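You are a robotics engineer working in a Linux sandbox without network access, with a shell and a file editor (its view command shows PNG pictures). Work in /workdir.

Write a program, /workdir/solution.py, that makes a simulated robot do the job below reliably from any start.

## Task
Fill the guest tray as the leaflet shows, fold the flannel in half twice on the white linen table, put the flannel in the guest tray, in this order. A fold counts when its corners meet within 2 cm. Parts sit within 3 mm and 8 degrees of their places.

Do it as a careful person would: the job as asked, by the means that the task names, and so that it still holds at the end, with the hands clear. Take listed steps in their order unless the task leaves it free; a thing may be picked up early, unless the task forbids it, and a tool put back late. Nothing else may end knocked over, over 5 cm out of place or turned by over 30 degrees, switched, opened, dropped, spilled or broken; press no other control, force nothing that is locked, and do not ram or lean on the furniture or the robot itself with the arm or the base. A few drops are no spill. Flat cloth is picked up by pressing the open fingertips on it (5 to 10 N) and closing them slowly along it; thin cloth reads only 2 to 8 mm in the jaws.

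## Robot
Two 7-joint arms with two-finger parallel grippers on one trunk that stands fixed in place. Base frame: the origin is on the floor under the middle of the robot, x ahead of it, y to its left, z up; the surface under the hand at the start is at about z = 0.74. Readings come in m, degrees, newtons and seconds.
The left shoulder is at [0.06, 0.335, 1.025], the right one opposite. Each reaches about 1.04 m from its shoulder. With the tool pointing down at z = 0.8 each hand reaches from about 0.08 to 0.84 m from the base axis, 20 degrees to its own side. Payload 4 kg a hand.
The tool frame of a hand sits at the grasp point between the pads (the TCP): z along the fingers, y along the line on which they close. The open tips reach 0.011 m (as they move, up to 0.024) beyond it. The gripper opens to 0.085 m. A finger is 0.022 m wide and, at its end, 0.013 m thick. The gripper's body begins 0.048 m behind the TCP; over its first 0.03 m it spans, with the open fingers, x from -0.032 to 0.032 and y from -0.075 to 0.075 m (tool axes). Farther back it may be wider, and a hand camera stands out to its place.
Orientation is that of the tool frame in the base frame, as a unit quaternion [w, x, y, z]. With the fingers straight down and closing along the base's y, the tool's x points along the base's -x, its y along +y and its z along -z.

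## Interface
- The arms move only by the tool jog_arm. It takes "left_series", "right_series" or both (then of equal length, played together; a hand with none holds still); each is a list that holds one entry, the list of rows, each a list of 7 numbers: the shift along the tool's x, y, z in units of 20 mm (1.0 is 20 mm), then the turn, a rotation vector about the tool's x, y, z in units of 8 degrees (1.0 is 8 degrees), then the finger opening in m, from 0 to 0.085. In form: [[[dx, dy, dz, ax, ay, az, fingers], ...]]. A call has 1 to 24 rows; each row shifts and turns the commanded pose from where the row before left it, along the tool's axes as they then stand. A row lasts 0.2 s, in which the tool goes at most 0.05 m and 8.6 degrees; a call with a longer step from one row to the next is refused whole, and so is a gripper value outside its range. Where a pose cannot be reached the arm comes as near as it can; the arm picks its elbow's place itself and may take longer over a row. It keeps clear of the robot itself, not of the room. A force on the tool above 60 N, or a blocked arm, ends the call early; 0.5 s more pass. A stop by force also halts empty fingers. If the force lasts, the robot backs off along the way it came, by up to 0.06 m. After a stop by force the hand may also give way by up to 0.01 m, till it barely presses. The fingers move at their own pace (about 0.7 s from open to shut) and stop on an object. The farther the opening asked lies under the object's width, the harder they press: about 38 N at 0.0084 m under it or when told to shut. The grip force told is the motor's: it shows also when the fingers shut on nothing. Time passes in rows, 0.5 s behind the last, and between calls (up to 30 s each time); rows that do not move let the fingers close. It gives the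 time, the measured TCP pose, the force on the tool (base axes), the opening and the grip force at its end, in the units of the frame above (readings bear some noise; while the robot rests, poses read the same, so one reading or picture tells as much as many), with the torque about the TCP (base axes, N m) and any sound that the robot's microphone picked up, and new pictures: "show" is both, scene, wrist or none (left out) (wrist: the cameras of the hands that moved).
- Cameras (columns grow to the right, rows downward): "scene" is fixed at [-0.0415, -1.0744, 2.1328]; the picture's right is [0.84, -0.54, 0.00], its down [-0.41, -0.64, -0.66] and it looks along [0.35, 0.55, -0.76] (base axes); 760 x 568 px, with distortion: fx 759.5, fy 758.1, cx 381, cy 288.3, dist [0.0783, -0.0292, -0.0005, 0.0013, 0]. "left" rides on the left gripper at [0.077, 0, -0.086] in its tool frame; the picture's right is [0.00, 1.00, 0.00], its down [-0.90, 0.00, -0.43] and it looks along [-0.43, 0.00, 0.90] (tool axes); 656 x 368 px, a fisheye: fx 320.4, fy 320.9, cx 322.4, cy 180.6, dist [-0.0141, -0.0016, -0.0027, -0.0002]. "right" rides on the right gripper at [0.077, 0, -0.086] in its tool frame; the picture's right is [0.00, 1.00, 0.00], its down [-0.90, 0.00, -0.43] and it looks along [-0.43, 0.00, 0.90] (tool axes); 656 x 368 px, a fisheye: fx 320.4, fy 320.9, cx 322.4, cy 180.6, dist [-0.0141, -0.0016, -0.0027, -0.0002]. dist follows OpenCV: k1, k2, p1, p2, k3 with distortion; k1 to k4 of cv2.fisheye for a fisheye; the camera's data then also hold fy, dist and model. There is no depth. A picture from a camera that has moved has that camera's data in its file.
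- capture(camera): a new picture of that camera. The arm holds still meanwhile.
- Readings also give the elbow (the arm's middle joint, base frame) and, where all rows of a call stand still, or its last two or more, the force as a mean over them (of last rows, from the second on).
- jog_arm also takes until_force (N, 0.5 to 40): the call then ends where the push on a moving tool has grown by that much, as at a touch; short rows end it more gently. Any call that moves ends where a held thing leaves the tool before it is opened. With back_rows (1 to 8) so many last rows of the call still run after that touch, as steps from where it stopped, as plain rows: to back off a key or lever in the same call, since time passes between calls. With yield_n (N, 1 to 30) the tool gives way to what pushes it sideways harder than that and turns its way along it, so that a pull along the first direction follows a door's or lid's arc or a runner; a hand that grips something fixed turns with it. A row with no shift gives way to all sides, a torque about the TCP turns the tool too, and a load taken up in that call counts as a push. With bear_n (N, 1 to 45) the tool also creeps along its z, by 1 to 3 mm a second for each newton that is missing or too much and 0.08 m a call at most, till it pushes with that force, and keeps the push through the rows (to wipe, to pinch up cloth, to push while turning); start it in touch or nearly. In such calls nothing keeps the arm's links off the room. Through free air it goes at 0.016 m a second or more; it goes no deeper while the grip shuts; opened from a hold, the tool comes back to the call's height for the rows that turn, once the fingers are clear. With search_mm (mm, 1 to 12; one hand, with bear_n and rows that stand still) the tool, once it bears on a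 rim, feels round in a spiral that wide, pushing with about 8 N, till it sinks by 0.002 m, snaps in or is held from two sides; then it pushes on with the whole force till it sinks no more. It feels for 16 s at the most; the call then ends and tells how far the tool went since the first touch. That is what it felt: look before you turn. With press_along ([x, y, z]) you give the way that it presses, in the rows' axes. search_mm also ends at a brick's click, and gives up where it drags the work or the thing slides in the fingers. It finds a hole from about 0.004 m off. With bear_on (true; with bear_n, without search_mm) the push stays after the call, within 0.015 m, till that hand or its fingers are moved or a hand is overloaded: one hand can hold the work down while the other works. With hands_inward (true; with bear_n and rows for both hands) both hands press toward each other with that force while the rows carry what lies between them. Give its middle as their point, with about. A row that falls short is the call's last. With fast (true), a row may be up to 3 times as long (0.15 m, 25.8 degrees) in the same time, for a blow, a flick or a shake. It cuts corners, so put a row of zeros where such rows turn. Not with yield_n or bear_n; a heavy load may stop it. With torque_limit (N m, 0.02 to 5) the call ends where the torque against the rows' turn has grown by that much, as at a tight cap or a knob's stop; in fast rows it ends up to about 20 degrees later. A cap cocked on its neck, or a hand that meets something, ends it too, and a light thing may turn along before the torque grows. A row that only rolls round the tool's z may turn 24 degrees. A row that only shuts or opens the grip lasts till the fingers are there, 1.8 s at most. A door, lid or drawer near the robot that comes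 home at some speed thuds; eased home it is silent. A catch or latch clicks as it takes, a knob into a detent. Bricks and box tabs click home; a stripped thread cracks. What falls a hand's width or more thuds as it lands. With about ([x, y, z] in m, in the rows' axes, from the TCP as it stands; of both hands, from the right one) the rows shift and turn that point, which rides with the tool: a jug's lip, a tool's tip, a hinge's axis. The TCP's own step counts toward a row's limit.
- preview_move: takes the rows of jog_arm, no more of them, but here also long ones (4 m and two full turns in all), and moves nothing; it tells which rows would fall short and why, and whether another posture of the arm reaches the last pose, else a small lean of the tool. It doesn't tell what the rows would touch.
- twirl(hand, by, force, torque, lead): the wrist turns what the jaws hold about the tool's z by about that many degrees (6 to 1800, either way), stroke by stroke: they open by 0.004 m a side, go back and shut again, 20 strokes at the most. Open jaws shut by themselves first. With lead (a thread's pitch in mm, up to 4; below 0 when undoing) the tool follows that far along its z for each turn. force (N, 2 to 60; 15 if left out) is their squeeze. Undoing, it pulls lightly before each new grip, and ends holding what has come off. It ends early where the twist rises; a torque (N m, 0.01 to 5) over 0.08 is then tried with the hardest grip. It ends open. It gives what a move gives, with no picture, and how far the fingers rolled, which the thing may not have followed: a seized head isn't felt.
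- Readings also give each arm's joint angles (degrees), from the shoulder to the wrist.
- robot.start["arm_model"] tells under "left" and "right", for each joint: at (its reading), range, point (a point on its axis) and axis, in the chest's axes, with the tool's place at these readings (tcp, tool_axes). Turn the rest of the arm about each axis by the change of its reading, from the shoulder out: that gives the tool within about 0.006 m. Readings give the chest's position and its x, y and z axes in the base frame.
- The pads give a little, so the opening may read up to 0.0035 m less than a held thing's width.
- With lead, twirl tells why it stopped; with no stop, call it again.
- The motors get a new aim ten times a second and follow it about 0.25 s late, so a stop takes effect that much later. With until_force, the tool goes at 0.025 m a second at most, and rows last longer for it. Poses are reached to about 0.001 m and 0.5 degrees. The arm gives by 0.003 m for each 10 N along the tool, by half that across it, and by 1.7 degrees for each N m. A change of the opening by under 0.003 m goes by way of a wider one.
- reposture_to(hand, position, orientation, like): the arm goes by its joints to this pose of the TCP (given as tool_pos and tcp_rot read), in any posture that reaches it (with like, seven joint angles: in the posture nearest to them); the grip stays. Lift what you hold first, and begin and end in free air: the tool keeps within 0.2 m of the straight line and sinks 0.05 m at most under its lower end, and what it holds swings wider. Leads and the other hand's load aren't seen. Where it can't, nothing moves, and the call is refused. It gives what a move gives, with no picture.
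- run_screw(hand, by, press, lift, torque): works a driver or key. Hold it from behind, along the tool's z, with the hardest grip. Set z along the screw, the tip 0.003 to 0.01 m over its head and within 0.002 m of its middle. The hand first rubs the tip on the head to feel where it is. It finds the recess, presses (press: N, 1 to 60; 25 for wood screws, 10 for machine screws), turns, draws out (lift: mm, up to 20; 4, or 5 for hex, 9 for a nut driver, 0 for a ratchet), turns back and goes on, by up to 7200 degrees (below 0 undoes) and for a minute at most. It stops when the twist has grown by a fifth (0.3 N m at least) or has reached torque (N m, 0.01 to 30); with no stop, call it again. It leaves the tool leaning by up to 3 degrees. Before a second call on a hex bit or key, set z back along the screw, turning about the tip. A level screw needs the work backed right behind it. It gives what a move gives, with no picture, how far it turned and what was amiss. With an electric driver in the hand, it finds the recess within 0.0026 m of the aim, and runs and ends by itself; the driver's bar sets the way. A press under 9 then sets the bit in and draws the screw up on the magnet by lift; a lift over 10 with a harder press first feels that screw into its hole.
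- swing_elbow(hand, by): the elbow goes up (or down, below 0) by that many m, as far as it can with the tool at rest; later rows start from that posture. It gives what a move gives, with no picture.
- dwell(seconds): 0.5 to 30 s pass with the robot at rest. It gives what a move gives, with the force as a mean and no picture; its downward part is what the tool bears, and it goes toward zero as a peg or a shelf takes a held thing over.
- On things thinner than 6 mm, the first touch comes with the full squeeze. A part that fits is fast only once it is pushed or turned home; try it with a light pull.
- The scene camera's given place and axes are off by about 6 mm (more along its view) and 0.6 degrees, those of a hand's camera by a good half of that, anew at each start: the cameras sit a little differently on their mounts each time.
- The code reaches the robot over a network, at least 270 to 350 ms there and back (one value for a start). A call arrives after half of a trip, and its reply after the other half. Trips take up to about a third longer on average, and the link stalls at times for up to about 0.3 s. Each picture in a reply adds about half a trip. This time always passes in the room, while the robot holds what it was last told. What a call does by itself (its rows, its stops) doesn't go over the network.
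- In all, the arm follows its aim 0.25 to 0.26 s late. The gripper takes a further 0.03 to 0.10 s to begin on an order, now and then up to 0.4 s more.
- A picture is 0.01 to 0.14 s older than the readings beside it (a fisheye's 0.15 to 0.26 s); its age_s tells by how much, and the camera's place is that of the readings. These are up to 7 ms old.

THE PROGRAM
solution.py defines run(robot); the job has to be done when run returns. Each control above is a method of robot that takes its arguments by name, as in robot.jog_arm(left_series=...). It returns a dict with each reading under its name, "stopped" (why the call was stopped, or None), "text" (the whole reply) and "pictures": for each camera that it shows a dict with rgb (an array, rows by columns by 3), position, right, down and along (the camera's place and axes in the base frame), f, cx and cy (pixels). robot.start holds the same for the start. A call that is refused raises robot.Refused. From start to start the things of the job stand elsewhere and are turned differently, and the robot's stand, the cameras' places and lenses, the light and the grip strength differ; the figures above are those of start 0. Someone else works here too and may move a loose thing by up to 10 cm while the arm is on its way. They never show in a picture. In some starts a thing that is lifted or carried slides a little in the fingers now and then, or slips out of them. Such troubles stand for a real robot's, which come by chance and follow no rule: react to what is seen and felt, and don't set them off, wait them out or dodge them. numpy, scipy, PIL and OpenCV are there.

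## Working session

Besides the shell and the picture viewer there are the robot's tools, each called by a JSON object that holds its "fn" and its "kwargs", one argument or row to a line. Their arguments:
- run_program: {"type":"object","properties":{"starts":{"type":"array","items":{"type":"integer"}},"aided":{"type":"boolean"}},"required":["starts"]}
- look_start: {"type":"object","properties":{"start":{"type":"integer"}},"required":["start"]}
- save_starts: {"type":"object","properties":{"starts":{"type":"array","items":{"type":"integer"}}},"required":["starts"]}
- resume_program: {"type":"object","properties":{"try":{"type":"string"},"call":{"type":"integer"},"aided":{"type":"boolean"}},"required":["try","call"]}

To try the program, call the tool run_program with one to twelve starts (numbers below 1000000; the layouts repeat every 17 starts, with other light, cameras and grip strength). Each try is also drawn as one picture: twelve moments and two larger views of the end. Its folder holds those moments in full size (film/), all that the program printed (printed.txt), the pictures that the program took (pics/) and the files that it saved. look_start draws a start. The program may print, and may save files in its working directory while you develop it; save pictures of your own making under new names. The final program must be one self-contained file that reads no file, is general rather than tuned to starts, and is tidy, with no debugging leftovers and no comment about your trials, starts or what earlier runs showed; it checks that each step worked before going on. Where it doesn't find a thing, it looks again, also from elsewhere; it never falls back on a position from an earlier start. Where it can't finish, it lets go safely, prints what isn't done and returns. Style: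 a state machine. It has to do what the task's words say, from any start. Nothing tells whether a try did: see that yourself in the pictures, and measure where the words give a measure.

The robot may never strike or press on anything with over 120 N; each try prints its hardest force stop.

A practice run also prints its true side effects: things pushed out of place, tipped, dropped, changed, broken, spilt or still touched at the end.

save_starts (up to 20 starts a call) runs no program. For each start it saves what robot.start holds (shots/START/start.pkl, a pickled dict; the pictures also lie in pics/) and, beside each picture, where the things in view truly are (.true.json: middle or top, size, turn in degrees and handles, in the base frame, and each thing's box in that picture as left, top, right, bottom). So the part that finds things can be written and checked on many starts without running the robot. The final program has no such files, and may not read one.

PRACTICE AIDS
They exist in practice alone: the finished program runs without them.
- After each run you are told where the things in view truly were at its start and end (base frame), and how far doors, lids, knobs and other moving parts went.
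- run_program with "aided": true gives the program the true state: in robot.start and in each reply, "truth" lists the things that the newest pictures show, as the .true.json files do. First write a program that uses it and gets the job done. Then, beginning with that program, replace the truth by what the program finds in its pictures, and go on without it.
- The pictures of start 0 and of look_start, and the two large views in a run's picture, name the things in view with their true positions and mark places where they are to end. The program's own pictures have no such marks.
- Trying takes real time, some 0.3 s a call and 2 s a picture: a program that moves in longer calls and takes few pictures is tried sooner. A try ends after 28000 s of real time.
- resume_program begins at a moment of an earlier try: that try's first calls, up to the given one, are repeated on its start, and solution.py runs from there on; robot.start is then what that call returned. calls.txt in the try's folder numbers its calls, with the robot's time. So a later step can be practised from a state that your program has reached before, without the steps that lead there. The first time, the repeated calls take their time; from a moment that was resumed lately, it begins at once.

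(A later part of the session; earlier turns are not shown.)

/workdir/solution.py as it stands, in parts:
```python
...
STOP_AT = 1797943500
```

{"fn": "run_program", "kwargs": {
  "starts": [1007,1015,1016,1017,1018,1019,1020,1021,1022,1023,1024,1025]
}}

```text
start 1007: the program ran to its end; ended at 711 s after 242 calls; force stops 0; side effects: none; picture: runs/068_start1007/film.png
truly, at the start (base frame, m): guest tray middle [0.714, -0.116, 0.754], turned -78.0 degrees; guest soap dish middle [0.639, -0.347, 0.753], turned -90.0 degrees; guest soap middle [0.591, -0.477, 0.751], turned 9.0 degrees; rinsing tumbler middle [0.775, -0.464, 0.783], turned 20.0 degrees; cotton pad jar middle [0.554, -0.359, 0.763], turned 18.0 degrees; jar lid middle [0.79, -0.34, 0.755], turned -149.0 degrees; small shampoo bottle middle [0.48, -0.493, 0.78], turned 140.0 degrees; small conditioner bottle middle [0.686, -0.477, 0.78], turned 81.0 degrees; small lotion bottle middle [0.619, -0.568, 0.78], turned 48.0 degrees; flannel middle [0.611, 0.119, 0.755]; white linen table top [0.785, -0.05, 0.74], turned 90.0 degrees; guest tray top [0.635, -0.133, 0.746], turned -78.0 degrees
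truly, at the end (base frame, m): guest tray middle [0.714, -0.116, 0.754], turned -78.0 degrees; guest soap dish middle [0.753, -0.067, 0.759], turned -78.0 degrees; guest soap middle [0.753, -0.066, 0.771], turned 101.0 degrees; rinsing tumbler middle [0.774, -0.158, 0.789], turned 23.0 degrees; cotton pad jar middle [0.858, -0.147, 0.769], turned 0.0 degrees; jar lid middle [0.858, -0.147, 0.799], turned -147.0 degrees; small shampoo bottle middle [0.847, -0.017, 0.786], turned 142.0 degrees; small conditioner bottle middle [0.813, -0.059, 0.786], turned 92.0 degrees; small lotion bottle middle [0.862, -0.083, 0.786], turned 78.0 degrees; flannel middle [0.638, -0.145, 0.758]; white linen table top [0.785, -0.05, 0.74], turned 90.0 degrees; guest tray top [0.635, -0.132, 0.746], turned -78.0 degrees
The job is done.

start 1015: the program ran to its end; ended at 948 s after 315 calls; force stops 0; side effects: guest flannel is still touched; picture: runs/068_start1015/film.png
truly, at the start (base frame, m): guest tray middle [0.568, -0.06, 0.754], turned -103.0 degrees; guest soap dish middle [0.398, -0.266, 0.753], turned -120.0 degrees; guest soap middle [0.602, -0.375, 0.751], turned -165.0 degrees; rinsing tumbler middle [0.758, -0.337, 0.783], turned 121.0 degrees; cotton pad jar middle [0.669, -0.453, 0.763], turned 61.0 degrees; jar lid middle [0.521, -0.305, 0.755], turned 18.0 degrees; small shampoo bottle middle [0.382, -0.377, 0.78], turned 162.0 degrees; small conditioner bottle middle [0.594, -0.232, 0.78], turned -31.0 degrees; small lotion bottle middle [0.631, -0.302, 0.78], turned -94.0 degrees; flannel middle [0.569, 0.277, 0.757]; white linen table top [0.685, 0.05, 0.74], turned 90.0 degrees; guest tray top [0.489, -0.043, 0.746], turned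 -103.0 degrees
truly, at the end (base frame, m): guest tray middle [0.568, -0.06, 0.754], turned -103.0 degrees; guest soap dish middle [0.624, -0.032, 0.759], turned -102.0 degrees; guest soap middle [0.623, -0.03, 0.771], turned -102.0 degrees; rinsing tumbler middle [0.603, -0.122, 0.789], turned 119.0 degrees; cotton pad jar middle [0.684, -0.149, 0.769], turned 106.0 degrees; jar lid middle [0.683, -0.149, 0.799], turned 16.0 degrees; small shampoo bottle middle [0.729, -0.024, 0.786], turned 138.0 degrees; small conditioner bottle middle [0.681, -0.048, 0.786], turned -43.0 degrees; small lotion bottle middle [0.715, -0.091, 0.786], turned -74.0 degrees; flannel middle [0.659, 0.24, 0.758]; white linen table top [0.685, 0.05, 0.74], turned 90.0 degrees; guest tray top [0.489, -0.043, 0.746], turned -103.0 degrees; guest tray leaflet middle [0.908, -0.036, 0.873], turned -88.0 degrees
EXC CutOff('cut off by the practice clock in unfold')

start 1016: the program ran to its end; ended at 916 s after 295 calls; force stops 0; side effects: none; picture: runs/068_start1016/film.png
truly, at the start (base frame, m): guest tray middle [0.595, 0.039, 0.754], turned -84.0 degrees; guest soap dish middle [0.552, -0.154, 0.753], turned 25.0 degrees; guest soap middle [0.481, -0.246, 0.751], turned 5.0 degrees; rinsing tumbler middle [0.667, -0.292, 0.783], turned 176.0 degrees; cotton pad jar middle [0.803, -0.337, 0.763], turned 59.0 degrees; jar lid middle [0.664, -0.151, 0.755], turned 85.0 degrees; small shampoo bottle middle [0.439, -0.484, 0.78], turned 57.0 degrees; small conditioner bottle middle [0.606, -0.287, 0.78], turned 85.0 degrees; small lotion bottle middle [0.549, -0.437, 0.78], turned 151.0 degrees; flannel middle [0.57, 0.368, 0.759]; white linen table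 top [0.685, 0.1, 0.74], turned 90.0 degrees; guest tray top [0.514, 0.03, 0.746], turned -84.0 degrees
truly, at the end (base frame, m): guest tray middle [0.595, 0.039, 0.754], turned -84.0 degrees; rinsing tumbler middle [0.65, -0.009, 0.789], turned 172.0 degrees; cotton pad jar middle [0.734, -0.008, 0.769], turned 116.0 degrees; jar lid middle [0.735, -0.009, 0.799], turned 74.0 degrees; small shampoo bottle middle [0.737, 0.125, 0.786], turned 65.0 degrees; small conditioner bottle middle [0.699, 0.086, 0.786], turned 109.0 degrees; small lotion bottle middle [0.744, 0.057, 0.786], turned 150.0 degrees; flannel middle [0.551, -0.272, 0.746]; white linen table top [0.685, 0.1, 0.74], turned 90.0 degrees; guest tray leaflet middle [0.919, 0.167, 0.873], turned -91.0 degrees
EXC CutOff('cut off by the practice clock in assess')

start 1017: the program ran to its end; ended at 953 s after 331 calls; force stops 0; side effects: guest flannel is still touched; picture: runs/068_start1017/film.png
truly, at the start (base frame, m): guest tray middle [0.588, -0.034, 0.754], turned -90.0 degrees; guest soap dish middle [0.39, -0.199, 0.753], turned -8.0 degrees; guest soap middle [0.428, -0.448, 0.751], turned -154.0 degrees; rinsing tumbler middle [0.63, -0.339, 0.783], turned -85.0 degrees; cotton pad jar middle [0.748, -0.403, 0.763], turned 24.0 degrees; jar lid middle [0.48, -0.204, 0.755], turned -6.0 degrees; small shampoo bottle middle [0.626, -0.259, 0.78], turned 81.0 degrees; small conditioner bottle middle [0.528, -0.364, 0.78], turned 97.0 degrees; small lotion bottle middle [0.411, -0.337, 0.78], turned -82.0 degrees; flannel middle [0.63, 0.277, 0.755]; white linen table top [0.685, 0.05, 0.74], turned 90.0 degrees; guest tray top [0.507, -0.034, 0.746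], turned -90.0 degrees
truly, at the end (base frame, m): guest tray middle [0.587, -0.032, 0.754], turned -89.0 degrees; guest soap dish middle [0.635, 0.008, 0.759], turned 91.0 degrees; guest soap middle [0.634, 0.009, 0.771], turned -89.0 degrees; rinsing tumbler middle [0.637, -0.083, 0.789], turned -88.0 degrees; cotton pad jar middle [0.721, -0.09, 0.769], turned 75.0 degrees; jar lid middle [0.72, -0.09, 0.799], turned -15.0 degrees; small shampoo bottle middle [0.737, 0.04, 0.786], turned 151.0 degrees; small conditioner bottle middle [0.694, 0.006, 0.786], turned 98.0 degrees; small lotion bottle middle [0.737, -0.027, 0.786], turned -97.0 degrees; flannel middle [0.306, 0.268, 0.986]; white linen table top [0.685, 0.05, 0.74], turned 90.0 degrees; guest tray top [0.506, -0.033, 0.746], turned -89.0 degrees
SPREAD: stopped in row 14 (right hand): the held thing left the tool; the commanded pose is now the measured one
SPREAD: the fingers did not catch the flannel
SPREAD: the fingers did not catch the flannel
EXC CutOff('cut off by the practice clock in spread')

start 1018: the program ran to its end; ended at 1253 s after 390 calls; force stops 0; side effects: guest flannel on the floor; picture: runs/068_start1018/film.png
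truly, at the start (base frame, m): guest tray middle [0.699, 0.113, 0.754], turned -93.0 degrees; guest soap dish middle [0.516, -0.235, 0.753], turned 79.0 degrees; guest soap middle [0.505, -0.367, 0.751], turned -49.0 degrees; rinsing tumbler middle [0.843, -0.156, 0.783], turned 173.0 degrees; cotton pad jar middle [0.93, -0.332, 0.763], turned 160.0 degrees; jar lid middle [0.754, -0.075, 0.755], turned 40.0 degrees; small shampoo bottle middle [0.444, -0.261, 0.78], turned -151.0 degrees; small conditioner bottle middle [0.555, -0.13, 0.78], turned 72.0 degrees; small lotion bottle middle [0.74, -0.235, 0.78], turned 146.0 degrees; flannel middle [0.628, 0.363, 0.757]; white linen table top [0.785, 0.15, 0.74], turned 90.0 degrees; guest tray top [0.618, 0.117, 0.746], turned -93.0 degrees
truly, at the end (base frame, m): guest tray middle [0.699, 0.113, 0.754], turned -93.0 degrees; guest soap dish middle [0.75, 0.15, 0.759], turned 87.0 degrees; guest soap middle [0.749, 0.151, 0.771], turned 87.0 degrees; rinsing tumbler middle [0.745, 0.059, 0.789], turned 171.0 degrees; cotton pad jar middle [0.829, 0.047, 0.769], turned -172.0 degrees; jar lid middle [0.829, 0.047, 0.799], turned 38.0 degrees; small shampoo bottle middle [0.853, 0.176, 0.786], turned -155.0 degrees; small conditioner bottle middle [0.809, 0.144, 0.786], turned 70.0 degrees; small lotion bottle middle [0.849, 0.109, 0.786], turned 153.0 degrees; flannel middle [0.346, -0.219, 0.02]; white linen table top [0.785, 0.15, 0.74], turned 90.0 degrees; guest tray top [0.618, 0.117, 0.746], turned -93.0 degrees
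PLACE: stopped in row 1 (right hand): the held thing left the tool; the commanded pose is now the measured one
UNFOLD: stopped in row 9 (right hand): the held thing left the tool; the commanded pose is now the measured one
ASSESS: the flannel is not in sight
ASSESS: the flannel is not in sight
ASSESS: the flannel is not in sight
ASSESS: the flannel is not in sight
ASSESS: the flannel is not in sight
ASSESS: the flannel is not in sight
ASSESS: the flannel is not in sight
ASSESS: the flannel is not in sight
ASSESS: the flannel is not in sight
ASSESS: the flannel is not in sight
ASSESS: the flannel is not in sight
ASSESS: the flannel is not in sight
ASSESS: the flannel is not in sight
ASSESS: the flannel is not in sight
ASSESS: the flannel is not in sight
ASSESS: the flannel is not in sight
ASSESS: the flannel is not in sight
ASSESS: the flannel is not in sight
ASSESS: the flannel is not in sight
ASSESS: the flannel is not in sight
ASSESS: the flannel is not in sight
ASSESS: the flannel is not in sight
ASSESS: the flannel is not in sight
ASSESS: the flannel is not in sight
ASSESS: the flannel is not in sight
ASSESS: the flannel is not in sight
ASSESS: the flannel is not in sight
ASSESS: the flannel is not in sight
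ASSESS: the flannel is not in sight
EXC CutOff('cut off by the practice clock in assess')

start 1019: the program ran to its end; ended at 969 s after 316 calls; force stops 0; side effects: guest flannel is still touched; picture: runs/068_start1019/film.png
truly, at the start (base frame, m): guest tray middle [0.535, 0.115, 0.754], turned -100.0 degrees; guest soap dish middle [0.459, -0.232, 0.753], turned -102.0 degrees; guest soap middle [0.698, -0.357, 0.751], turned 136.0 degrees; rinsing tumbler middle [0.502, -0.332, 0.783], turned -87.0 degrees; cotton pad jar middle [0.776, -0.276, 0.763], turned 18.0 degrees; jar lid middle [0.41, -0.4, 0.755], turned 75.0 degrees; small shampoo bottle middle [0.479, -0.427, 0.78], turned -137.0 degrees; small conditioner bottle middle [0.674, -0.202, 0.78], turned 141.0 degrees; small lotion bottle middle [0.527, -0.133, 0.78], turned 55.0 degrees; flannel middle [0.526, 0.382, 0.755]; white linen table top [0.685, 0.15, 0.74], turned 90.0 degrees; guest tray top [0.455, 0.129, 0.746], turned -100.0 degrees
truly, at the end (base frame, m): guest tray middle [0.535, 0.115, 0.754], turned -100.0 degrees; guest soap dish middle [0.59, 0.145, 0.759], turned -101.0 degrees; guest soap middle [0.589, 0.145, 0.771], turned -101.0 degrees; rinsing tumbler middle [0.575, 0.054, 0.789], turned -87.0 degrees; cotton pad jar middle [0.655, 0.031, 0.769], turned 58.0 degrees; jar lid middle [0.655, 0.032, 0.799], turned 75.0 degrees; small shampoo bottle middle [0.696, 0.157, 0.786], turned -137.0 degrees; small conditioner bottle middle [0.648, 0.131, 0.786], turned 130.0 degrees; small lotion bottle middle [0.684, 0.09, 0.786], turned 55.0 degrees; flannel middle [0.284, -0.194, 0.921]; white linen table top [0.685, 0.15, 0.74], turned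 90.0 degrees; guest tray top [0.456, 0.13, 0.746], turned -100.0 degrees
SPREAD: the fingers did not catch the flannel
UNFOLD: the fingers did not catch the flannel
SPREAD: the hem has left the fingers
EXC CutOff('cut off by the practice clock in let_go')

start 1020: the program ran to its end; ended at 673 s after 226 calls; force stops 0; side effects: none; picture: runs/068_start1020/film.png
truly, at the start (base frame, m): guest tray middle [0.603, -0.04, 0.754], turned -71.0 degrees; guest soap dish middle [0.428, -0.256, 0.753], turned -95.0 degrees; guest soap middle [0.385, -0.364, 0.751], turned -47.0 degrees; rinsing tumbler middle [0.707, -0.283, 0.783], turned -47.0 degrees; cotton pad jar middle [0.825, -0.258, 0.763], turned 97.0 degrees; jar lid middle [0.529, -0.511, 0.755], turned -13.0 degrees; small shampoo bottle middle [0.563, -0.401, 0.78], turned -155.0 degrees; small conditioner bottle middle [0.699, -0.464, 0.78], turned 71.0 degrees; small lotion bottle middle [0.456, -0.4, 0.78], turned 4.0 degrees; flannel middle [0.632, 0.219, 0.758]; white linen table top [0.685, 0.05, 0.74], turned 90.0 degrees; guest tray top [0.527, -0.065, 0.746], turned -71.0 degrees
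truly, at the end (base frame, m): guest tray middle [0.604, -0.04, 0.754], turned -71.0 degrees; guest soap dish middle [0.637, 0.014, 0.759], turned 108.0 degrees; guest soap middle [0.637, 0.013, 0.771], turned -72.0 degrees; rinsing tumbler middle [0.666, -0.074, 0.789], turned -44.0 degrees; cotton pad jar middle [0.749, -0.056, 0.769], turned 141.0 degrees; jar lid middle [0.749, -0.057, 0.799], turned -5.0 degrees; small shampoo bottle middle [0.724, 0.074, 0.786], turned -133.0 degrees; small conditioner bottle middle [0.694, 0.029, 0.786], turned 90.0 degrees; small lotion bottle middle [0.745, 0.01, 0.786], turned 8.0 degrees; flannel middle [0.537, -0.069, 0.759]; white linen table top [0.685, 0.05, 0.74], turned 90.0 degrees; guest tray top [0.527, -0.065, 0.746], turned -71.0 degrees
PICK: the fingers did not close on the lid
The job is done.

start 1021: the program ran to its end; ended at 1107 s after 353 calls; force stops 0; side effects: guest flannel is still touched; picture: runs/068_start1021/film.png
truly, at the start (base frame, m): guest tray middle [0.607, 0.129, 0.754], turned -81.0 degrees; guest soap dish middle [0.517, -0.07, 0.753], turned 154.0 degrees; guest soap middle [0.52, -0.331, 0.751], turned -117.0 degrees; rinsing tumbler middle [0.66, -0.31, 0.783], turned 76.0 degrees; cotton pad jar middle [0.528, -0.198, 0.763], turned 12.0 degrees; jar lid middle [0.648, -0.223, 0.755], turned 53.0 degrees; small shampoo bottle middle [0.419, -0.179, 0.78], turned -32.0 degrees; small conditioner bottle middle [0.707, -0.044, 0.78], turned 101.0 degrees; small lotion bottle middle [0.422, -0.106, 0.78], turned -143.0 degrees; flannel middle [0.642, 0.398, 0.756]; white linen table top [0.735, 0.15, 0.74], turned 90.0 degrees; guest tray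 top [0.527, 0.116, 0.746], turned -81.0 degrees
truly, at the end (base frame, m): guest tray middle [0.607, 0.129, 0.754], turned -81.0 degrees; guest soap dish middle [0.649, 0.175, 0.759], turned -81.0 degrees; guest soap middle [0.648, 0.176, 0.771], turned -82.0 degrees; rinsing tumbler middle [0.664, 0.085, 0.789], turned 73.0 degrees; cotton pad jar middle [0.747, 0.089, 0.769], turned 40.0 degrees; jar lid middle [0.748, 0.09, 0.799], turned 92.0 degrees; small shampoo bottle middle [0.744, 0.221, 0.786], turned -62.0 degrees; small conditioner bottle middle [0.709, 0.181, 0.786], turned 100.0 degrees; small lotion bottle middle [0.755, 0.154, 0.786], turned -164.0 degrees; flannel middle [0.324, -0.172, 0.904]; guest tray top [0.527, 0.116, 0.746], turned -81.0 degrees
PICK: the fingers did not close on the jar
PICK: the dish is not where it was
PICK: the dish is not where it was
EXC CutOff('cut off by the practice clock in unfold')

start 1022: the program ran to its end; ended at 916 s after 296 calls; force stops 0; side effects: guest flannel is still touched; picture: runs/068_start1022/film.png
truly, at the start (base frame, m): guest tray middle [0.564, -0.002, 0.754], turned 85.0 degrees; guest soap dish middle [0.614, -0.218, 0.753], turned 42.0 degrees; guest soap middle [0.561, -0.343, 0.751], turned 40.0 degrees; rinsing tumbler middle [0.478, -0.193, 0.783], turned -141.0 degrees; cotton pad jar middle [0.439, -0.388, 0.763], turned -78.0 degrees; jar lid middle [0.643, -0.324, 0.755], turned -17.0 degrees; small shampoo bottle middle [0.715, -0.203, 0.78], turned -87.0 degrees; small conditioner bottle middle [0.463, -0.317, 0.78], turned -45.0 degrees; small lotion bottle middle [0.772, -0.249, 0.78], turned -142.0 degrees; flannel middle [0.557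, 0.397, 0.754]; white linen table top [0.685, 0.15, 0.74], turned 90.0 degrees; guest tray top [0.645, -0.008, 0.746], turned 85.0 degrees
truly, at the end (base frame, m): guest tray middle [0.564, -0.002, 0.754], turned 85.0 degrees; guest soap dish middle [0.513, -0.038, 0.759], turned 85.0 degrees; guest soap middle [0.512, -0.038, 0.771], turned 86.0 degrees; rinsing tumbler middle [0.52, 0.055, 0.789], turned -136.0 degrees; cotton pad jar middle [0.437, 0.069, 0.769], turned -84.0 degrees; jar lid middle [0.437, 0.069, 0.799], turned -1.0 degrees; small shampoo bottle middle [0.409, -0.059, 0.786], turned -82.0 degrees; small conditioner bottle middle [0.454, -0.028, 0.786], turned -35.0 degrees; small lotion bottle middle [0.415, 0.009, 0.786], turned -147.0 degrees; flannel middle [0.287, -0.276, 0.933]; white linen table top [0.685, 0.15, 0.74], turned 90.0 degrees; guest tray top [0.645, -0.008, 0.746], turned 85.0 degrees
PICK: stopped in row 3 (right hand): the held thing left the tool; the commanded pose is now the measured one
EXC CutOff('cut off by the practice clock in spread')

start 1023: the program ran to its end; ended at 692 s after 237 calls; force stops 0; side effects: none; picture: runs/068_start1023/film.png
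truly, at the start (base frame, m): guest tray middle [0.59, 0.012, 0.754], turned -111.0 degrees; guest soap dish middle [0.478, -0.322, 0.753], turned -70.0 degrees; guest soap middle [0.437, -0.191, 0.751], turned 3.0 degrees; rinsing tumbler middle [0.612, -0.239, 0.783], turned 103.0 degrees; cotton pad jar middle [0.374, -0.264, 0.763], turned -107.0 degrees; jar lid middle [0.667, -0.336, 0.755], turned 117.0 degrees; small shampoo bottle middle [0.59, -0.322, 0.78], turned -176.0 degrees; small conditioner bottle middle [0.685, -0.255, 0.78], turned 40.0 degrees; small lotion bottle middle [0.731, -0.402, 0.78], turned -11.0 degrees; flannel middle [0.492, 0.261, 0.759]; white linen table top [0.685, 0.1, 0.74], turned 90.0 degrees; guest tray top [0.515, 0.041, 0.746], turned -111.0 degrees
truly, at the end (base frame, m): guest tray middle [0.59, 0.012, 0.754], turned -111.0 degrees; guest soap dish middle [0.65, 0.032, 0.759], turned -111.0 degrees; guest soap middle [0.649, 0.032, 0.771], turned 68.0 degrees; rinsing tumbler middle [0.618, -0.056, 0.789], turned 101.0 degrees; cotton pad jar middle [0.692, -0.092, 0.769], turned -148.0 degrees; jar lid middle [0.693, -0.092, 0.799], turned 126.0 degrees; small shampoo bottle middle [0.756, 0.022, 0.786], turned 179.0 degrees; small conditioner bottle middle [0.704, 0.006, 0.786], turned 36.0 degrees; small lotion bottle middle [0.731, -0.04, 0.786], turned -12.0 degrees; flannel middle [0.519, 0.049, 0.759]; white linen table top [0.685, 0.1, 0.74], turned 90.0 degrees; guest tray top [0.515, 0.041, 0.746], turned -111.0 degrees
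The job is done.

start 1024: the program ran to its end; ended at 741 s after 255 calls; force stops 0; side effects: none; picture: runs/068_start1024/film.png
truly, at the start (base frame, m): guest tray middle [0.714, -0.116, 0.754], turned -78.0 degrees; guest soap dish middle [0.639, -0.347, 0.753], turned -90.0 degrees; guest soap middle [0.591, -0.477, 0.751], turned 9.0 degrees; rinsing tumbler middle [0.775, -0.464, 0.783], turned 20.0 degrees; cotton pad jar middle [0.554, -0.359, 0.763], turned 18.0 degrees; jar lid middle [0.79, -0.34, 0.755], turned -149.0 degrees; small shampoo bottle middle [0.48, -0.493, 0.78], turned 140.0 degrees; small conditioner bottle middle [0.686, -0.477, 0.78], turned 81.0 degrees; small lotion bottle middle [0.619, -0.568, 0.78], turned 48.0 degrees; flannel middle [0.611, 0.119, 0.755]; white linen table top [0.785, -0.05, 0.74], turned 90.0 degrees; guest tray top [0.635, -0.133, 0.746], turned -78.0 degrees
truly, at the end (base frame, m): guest tray middle [0.714, -0.116, 0.754], turned -78.0 degrees; guest soap dish middle [0.754, -0.067, 0.759], turned -78.0 degrees; guest soap middle [0.754, -0.066, 0.771], turned 102.0 degrees; rinsing tumbler middle [0.773, -0.157, 0.789], turned 24.0 degrees; cotton pad jar middle [0.856, -0.148, 0.769], turned 0.0 degrees; jar lid middle [0.856, -0.148, 0.799], turned -147.0 degrees; small shampoo bottle middle [0.847, -0.015, 0.786], turned 142.0 degrees; small conditioner bottle middle [0.813, -0.058, 0.786], turned 93.0 degrees; small lotion bottle middle [0.861, -0.083, 0.786], turned 79.0 degrees; flannel middle [0.641, -0.139, 0.758]; white linen table top [0.785, -0.05, 0.74], turned 90.0 degrees; guest tray top [0.635, -0.133, 0.746], turned -78.0 degrees
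PICK: the fingers did not close on the tumbler
The job is done.

start 1025: the program ran to its end; ended at 922 s after 304 calls; force stops 0; side effects: guest flannel is still touched; picture: runs/068_start1025/film.png
truly, at the start (base frame, m): guest tray middle [0.614, -0.087, 0.754], turned 75.0 degrees; guest soap dish middle [0.475, -0.342, 0.753], turned -18.0 degrees; guest soap middle [0.604, -0.548, 0.751], turned -155.0 degrees; rinsing tumbler middle [0.92, -0.328, 0.783], turned -111.0 degrees; cotton pad jar middle [0.573, -0.343, 0.763], turned 11.0 degrees; jar lid middle [0.742, -0.427, 0.755], turned -160.0 degrees; small shampoo bottle middle [0.798, -0.353, 0.78], turned -140.0 degrees; small conditioner bottle middle [0.646, -0.363, 0.78], turned 55.0 degrees; small lotion bottle middle [0.583, -0.422, 0.78], turned 169.0 degrees; flannel middle [0.592, 0.209, 0.755]; white linen table top [0.735, 0.0, 0.74], turned 90.0 degrees; guest tray top [0.692, -0.107, 0.746], turned 75.0 degrees
truly, at the end (base frame, m): guest tray middle [0.614, -0.087, 0.754], turned 75.0 degrees; guest soap dish middle [0.557, -0.112, 0.759], turned 76.0 degrees; guest soap middle [0.558, -0.114, 0.771], turned -105.0 degrees; rinsing tumbler middle [0.581, -0.023, 0.789], turned -96.0 degrees; cotton pad jar middle [0.502, 0.006, 0.769], turned 27.0 degrees; jar lid middle [0.502, 0.007, 0.799], turned -145.0 degrees; small shampoo bottle middle [0.451, -0.116, 0.786], turned -145.0 degrees; small conditioner bottle middle [0.501, -0.093, 0.786], turned 60.0 degrees; small lotion bottle middle [0.469, -0.05, 0.786], turned 159.0 degrees; flannel middle [0.339, 0.208, 0.93]; white linen table top [0.735, 0.0, 0.74], turned 90.0 degrees; guest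 tray top [0.692, -0.107, 0.746], turned 75.0 degrees
PICK: stopped in row 3 (right hand): the held thing left the tool; the commanded pose is now the measured one
EXC CutOff('cut off by the practice clock in spread')
```

```bash
cd /workdir; cp old/final_B.py solution.py; rm -f tmp/stop_now; python3 -c "import solution; print('import ok')"; grep -c "STOP_AT\|pickle\|open(" solution.py; tail -3 solution.py; cmp solution.py dev/sol.py && echo same_as_sources
for s in 1007 1020 1023 1024; do echo $s $(grep "steps" runs/068_start$s/log.txt | tail -1) "|" $(grep "quad" runs/068_start$s/log.txt | tail -1); done
for s in 1015 1016 1017 1018 1019 1021 1022 1025; do echo $s unfolds $(grep -c " UNFOLD call" runs/068_start$s/log.txt) spreads $(grep -c " SPREAD call" runs/068_start$s/log.txt); done
timeout 25 python3 dev/face_show.py 068 4 tray 1007 1020 1023 1024
timeout 20 python3 - <<'EOF'
import cv2, numpy as np
t=[]
for s in (1003,1004,1006,1008,1009,1010,1011,1012,1013,1014):
    im=cv2.resize(cv2.imread(f'runs/067_start{s}/film.png')[400:600,986:1254],None,fx=1.4,fy=1.4,interpolation=cv2.INTER_CUBIC); cv2.putText(im,str(s),(4,20),0,.7,(255,0,255),2); t.append(im)
cv2.imwrite('tmp/b.png',np.vstack([np.hstack(t[:5]),np.hstack(t[5:])]))
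EOF
```

```text
import ok
0

def run(robot):
    Job(robot).run()
same_as_sources
1007 697.7 steps tray [22.0 1.0] 19.5 | 697.7 quad 2 [636.6 -148.5] [133.3 136.2 144.1 141.0] yaw 14.2 blunt 0 ragged 4.8 area 0.27 INSPECT
1020 658.6 steps tray [18.3 4.5] 15.9 | 658.6 quad 2 [534.6 -72.6] [132.9 139.8 141.1 137.1] yaw 16.3 blunt 0 ragged 4.9 area 0.27 INSPECT
1023 662.4 steps tray [14.8 3.0] 12.3 | 662.4 quad 2 [516.6 52.5] [133.5 140.3 147.4 133.5] yaw -24.7 blunt 0 ragged 3.0 area 0.27 INSPECT
1024 728.6 steps tray [18.0 2.5] 15.5 | 728.6 quad 2 [638.9 -140.6] [139.9 134.9 148.5 140.5] yaw 10.0 blunt 0 ragged 3.4 area 0.28 INSPECT
1015 unfolds 3 spreads 5
1016 unfolds 3 spreads 6
1017 unfolds 2 spreads 9
1018 unfolds 1 spreads 1
1019 unfolds 3 spreads 5
1021 unfolds 3 spreads 4
1022 unfolds 2 spreads 9
1025 unfolds 2 spreads 7
```

View /workdir/tmp/a.png

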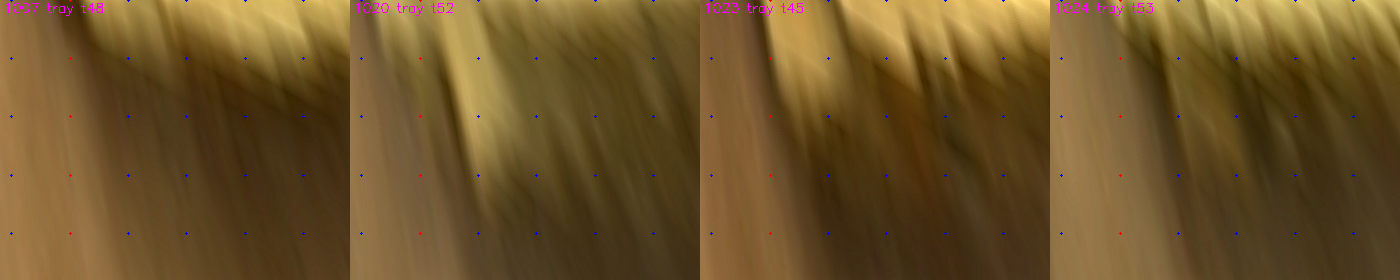

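View /workdir/tmp/b.png

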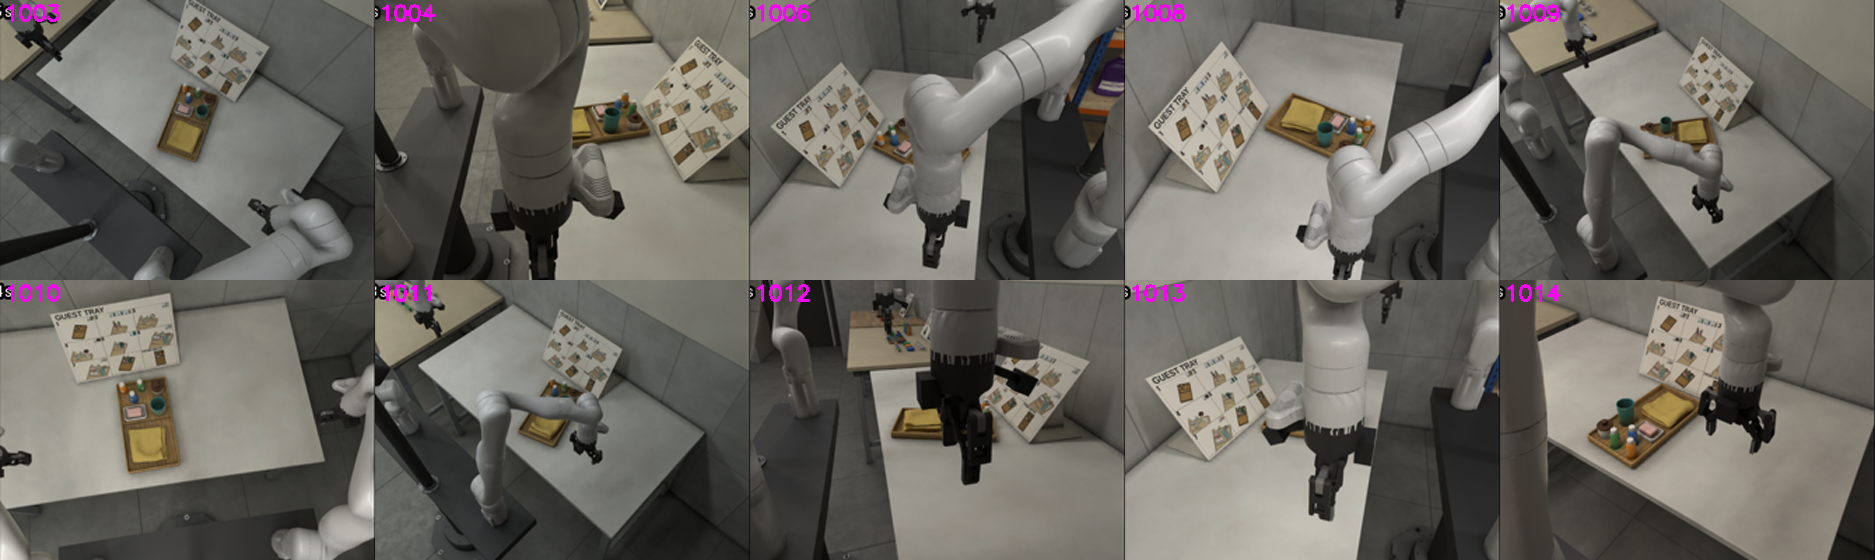

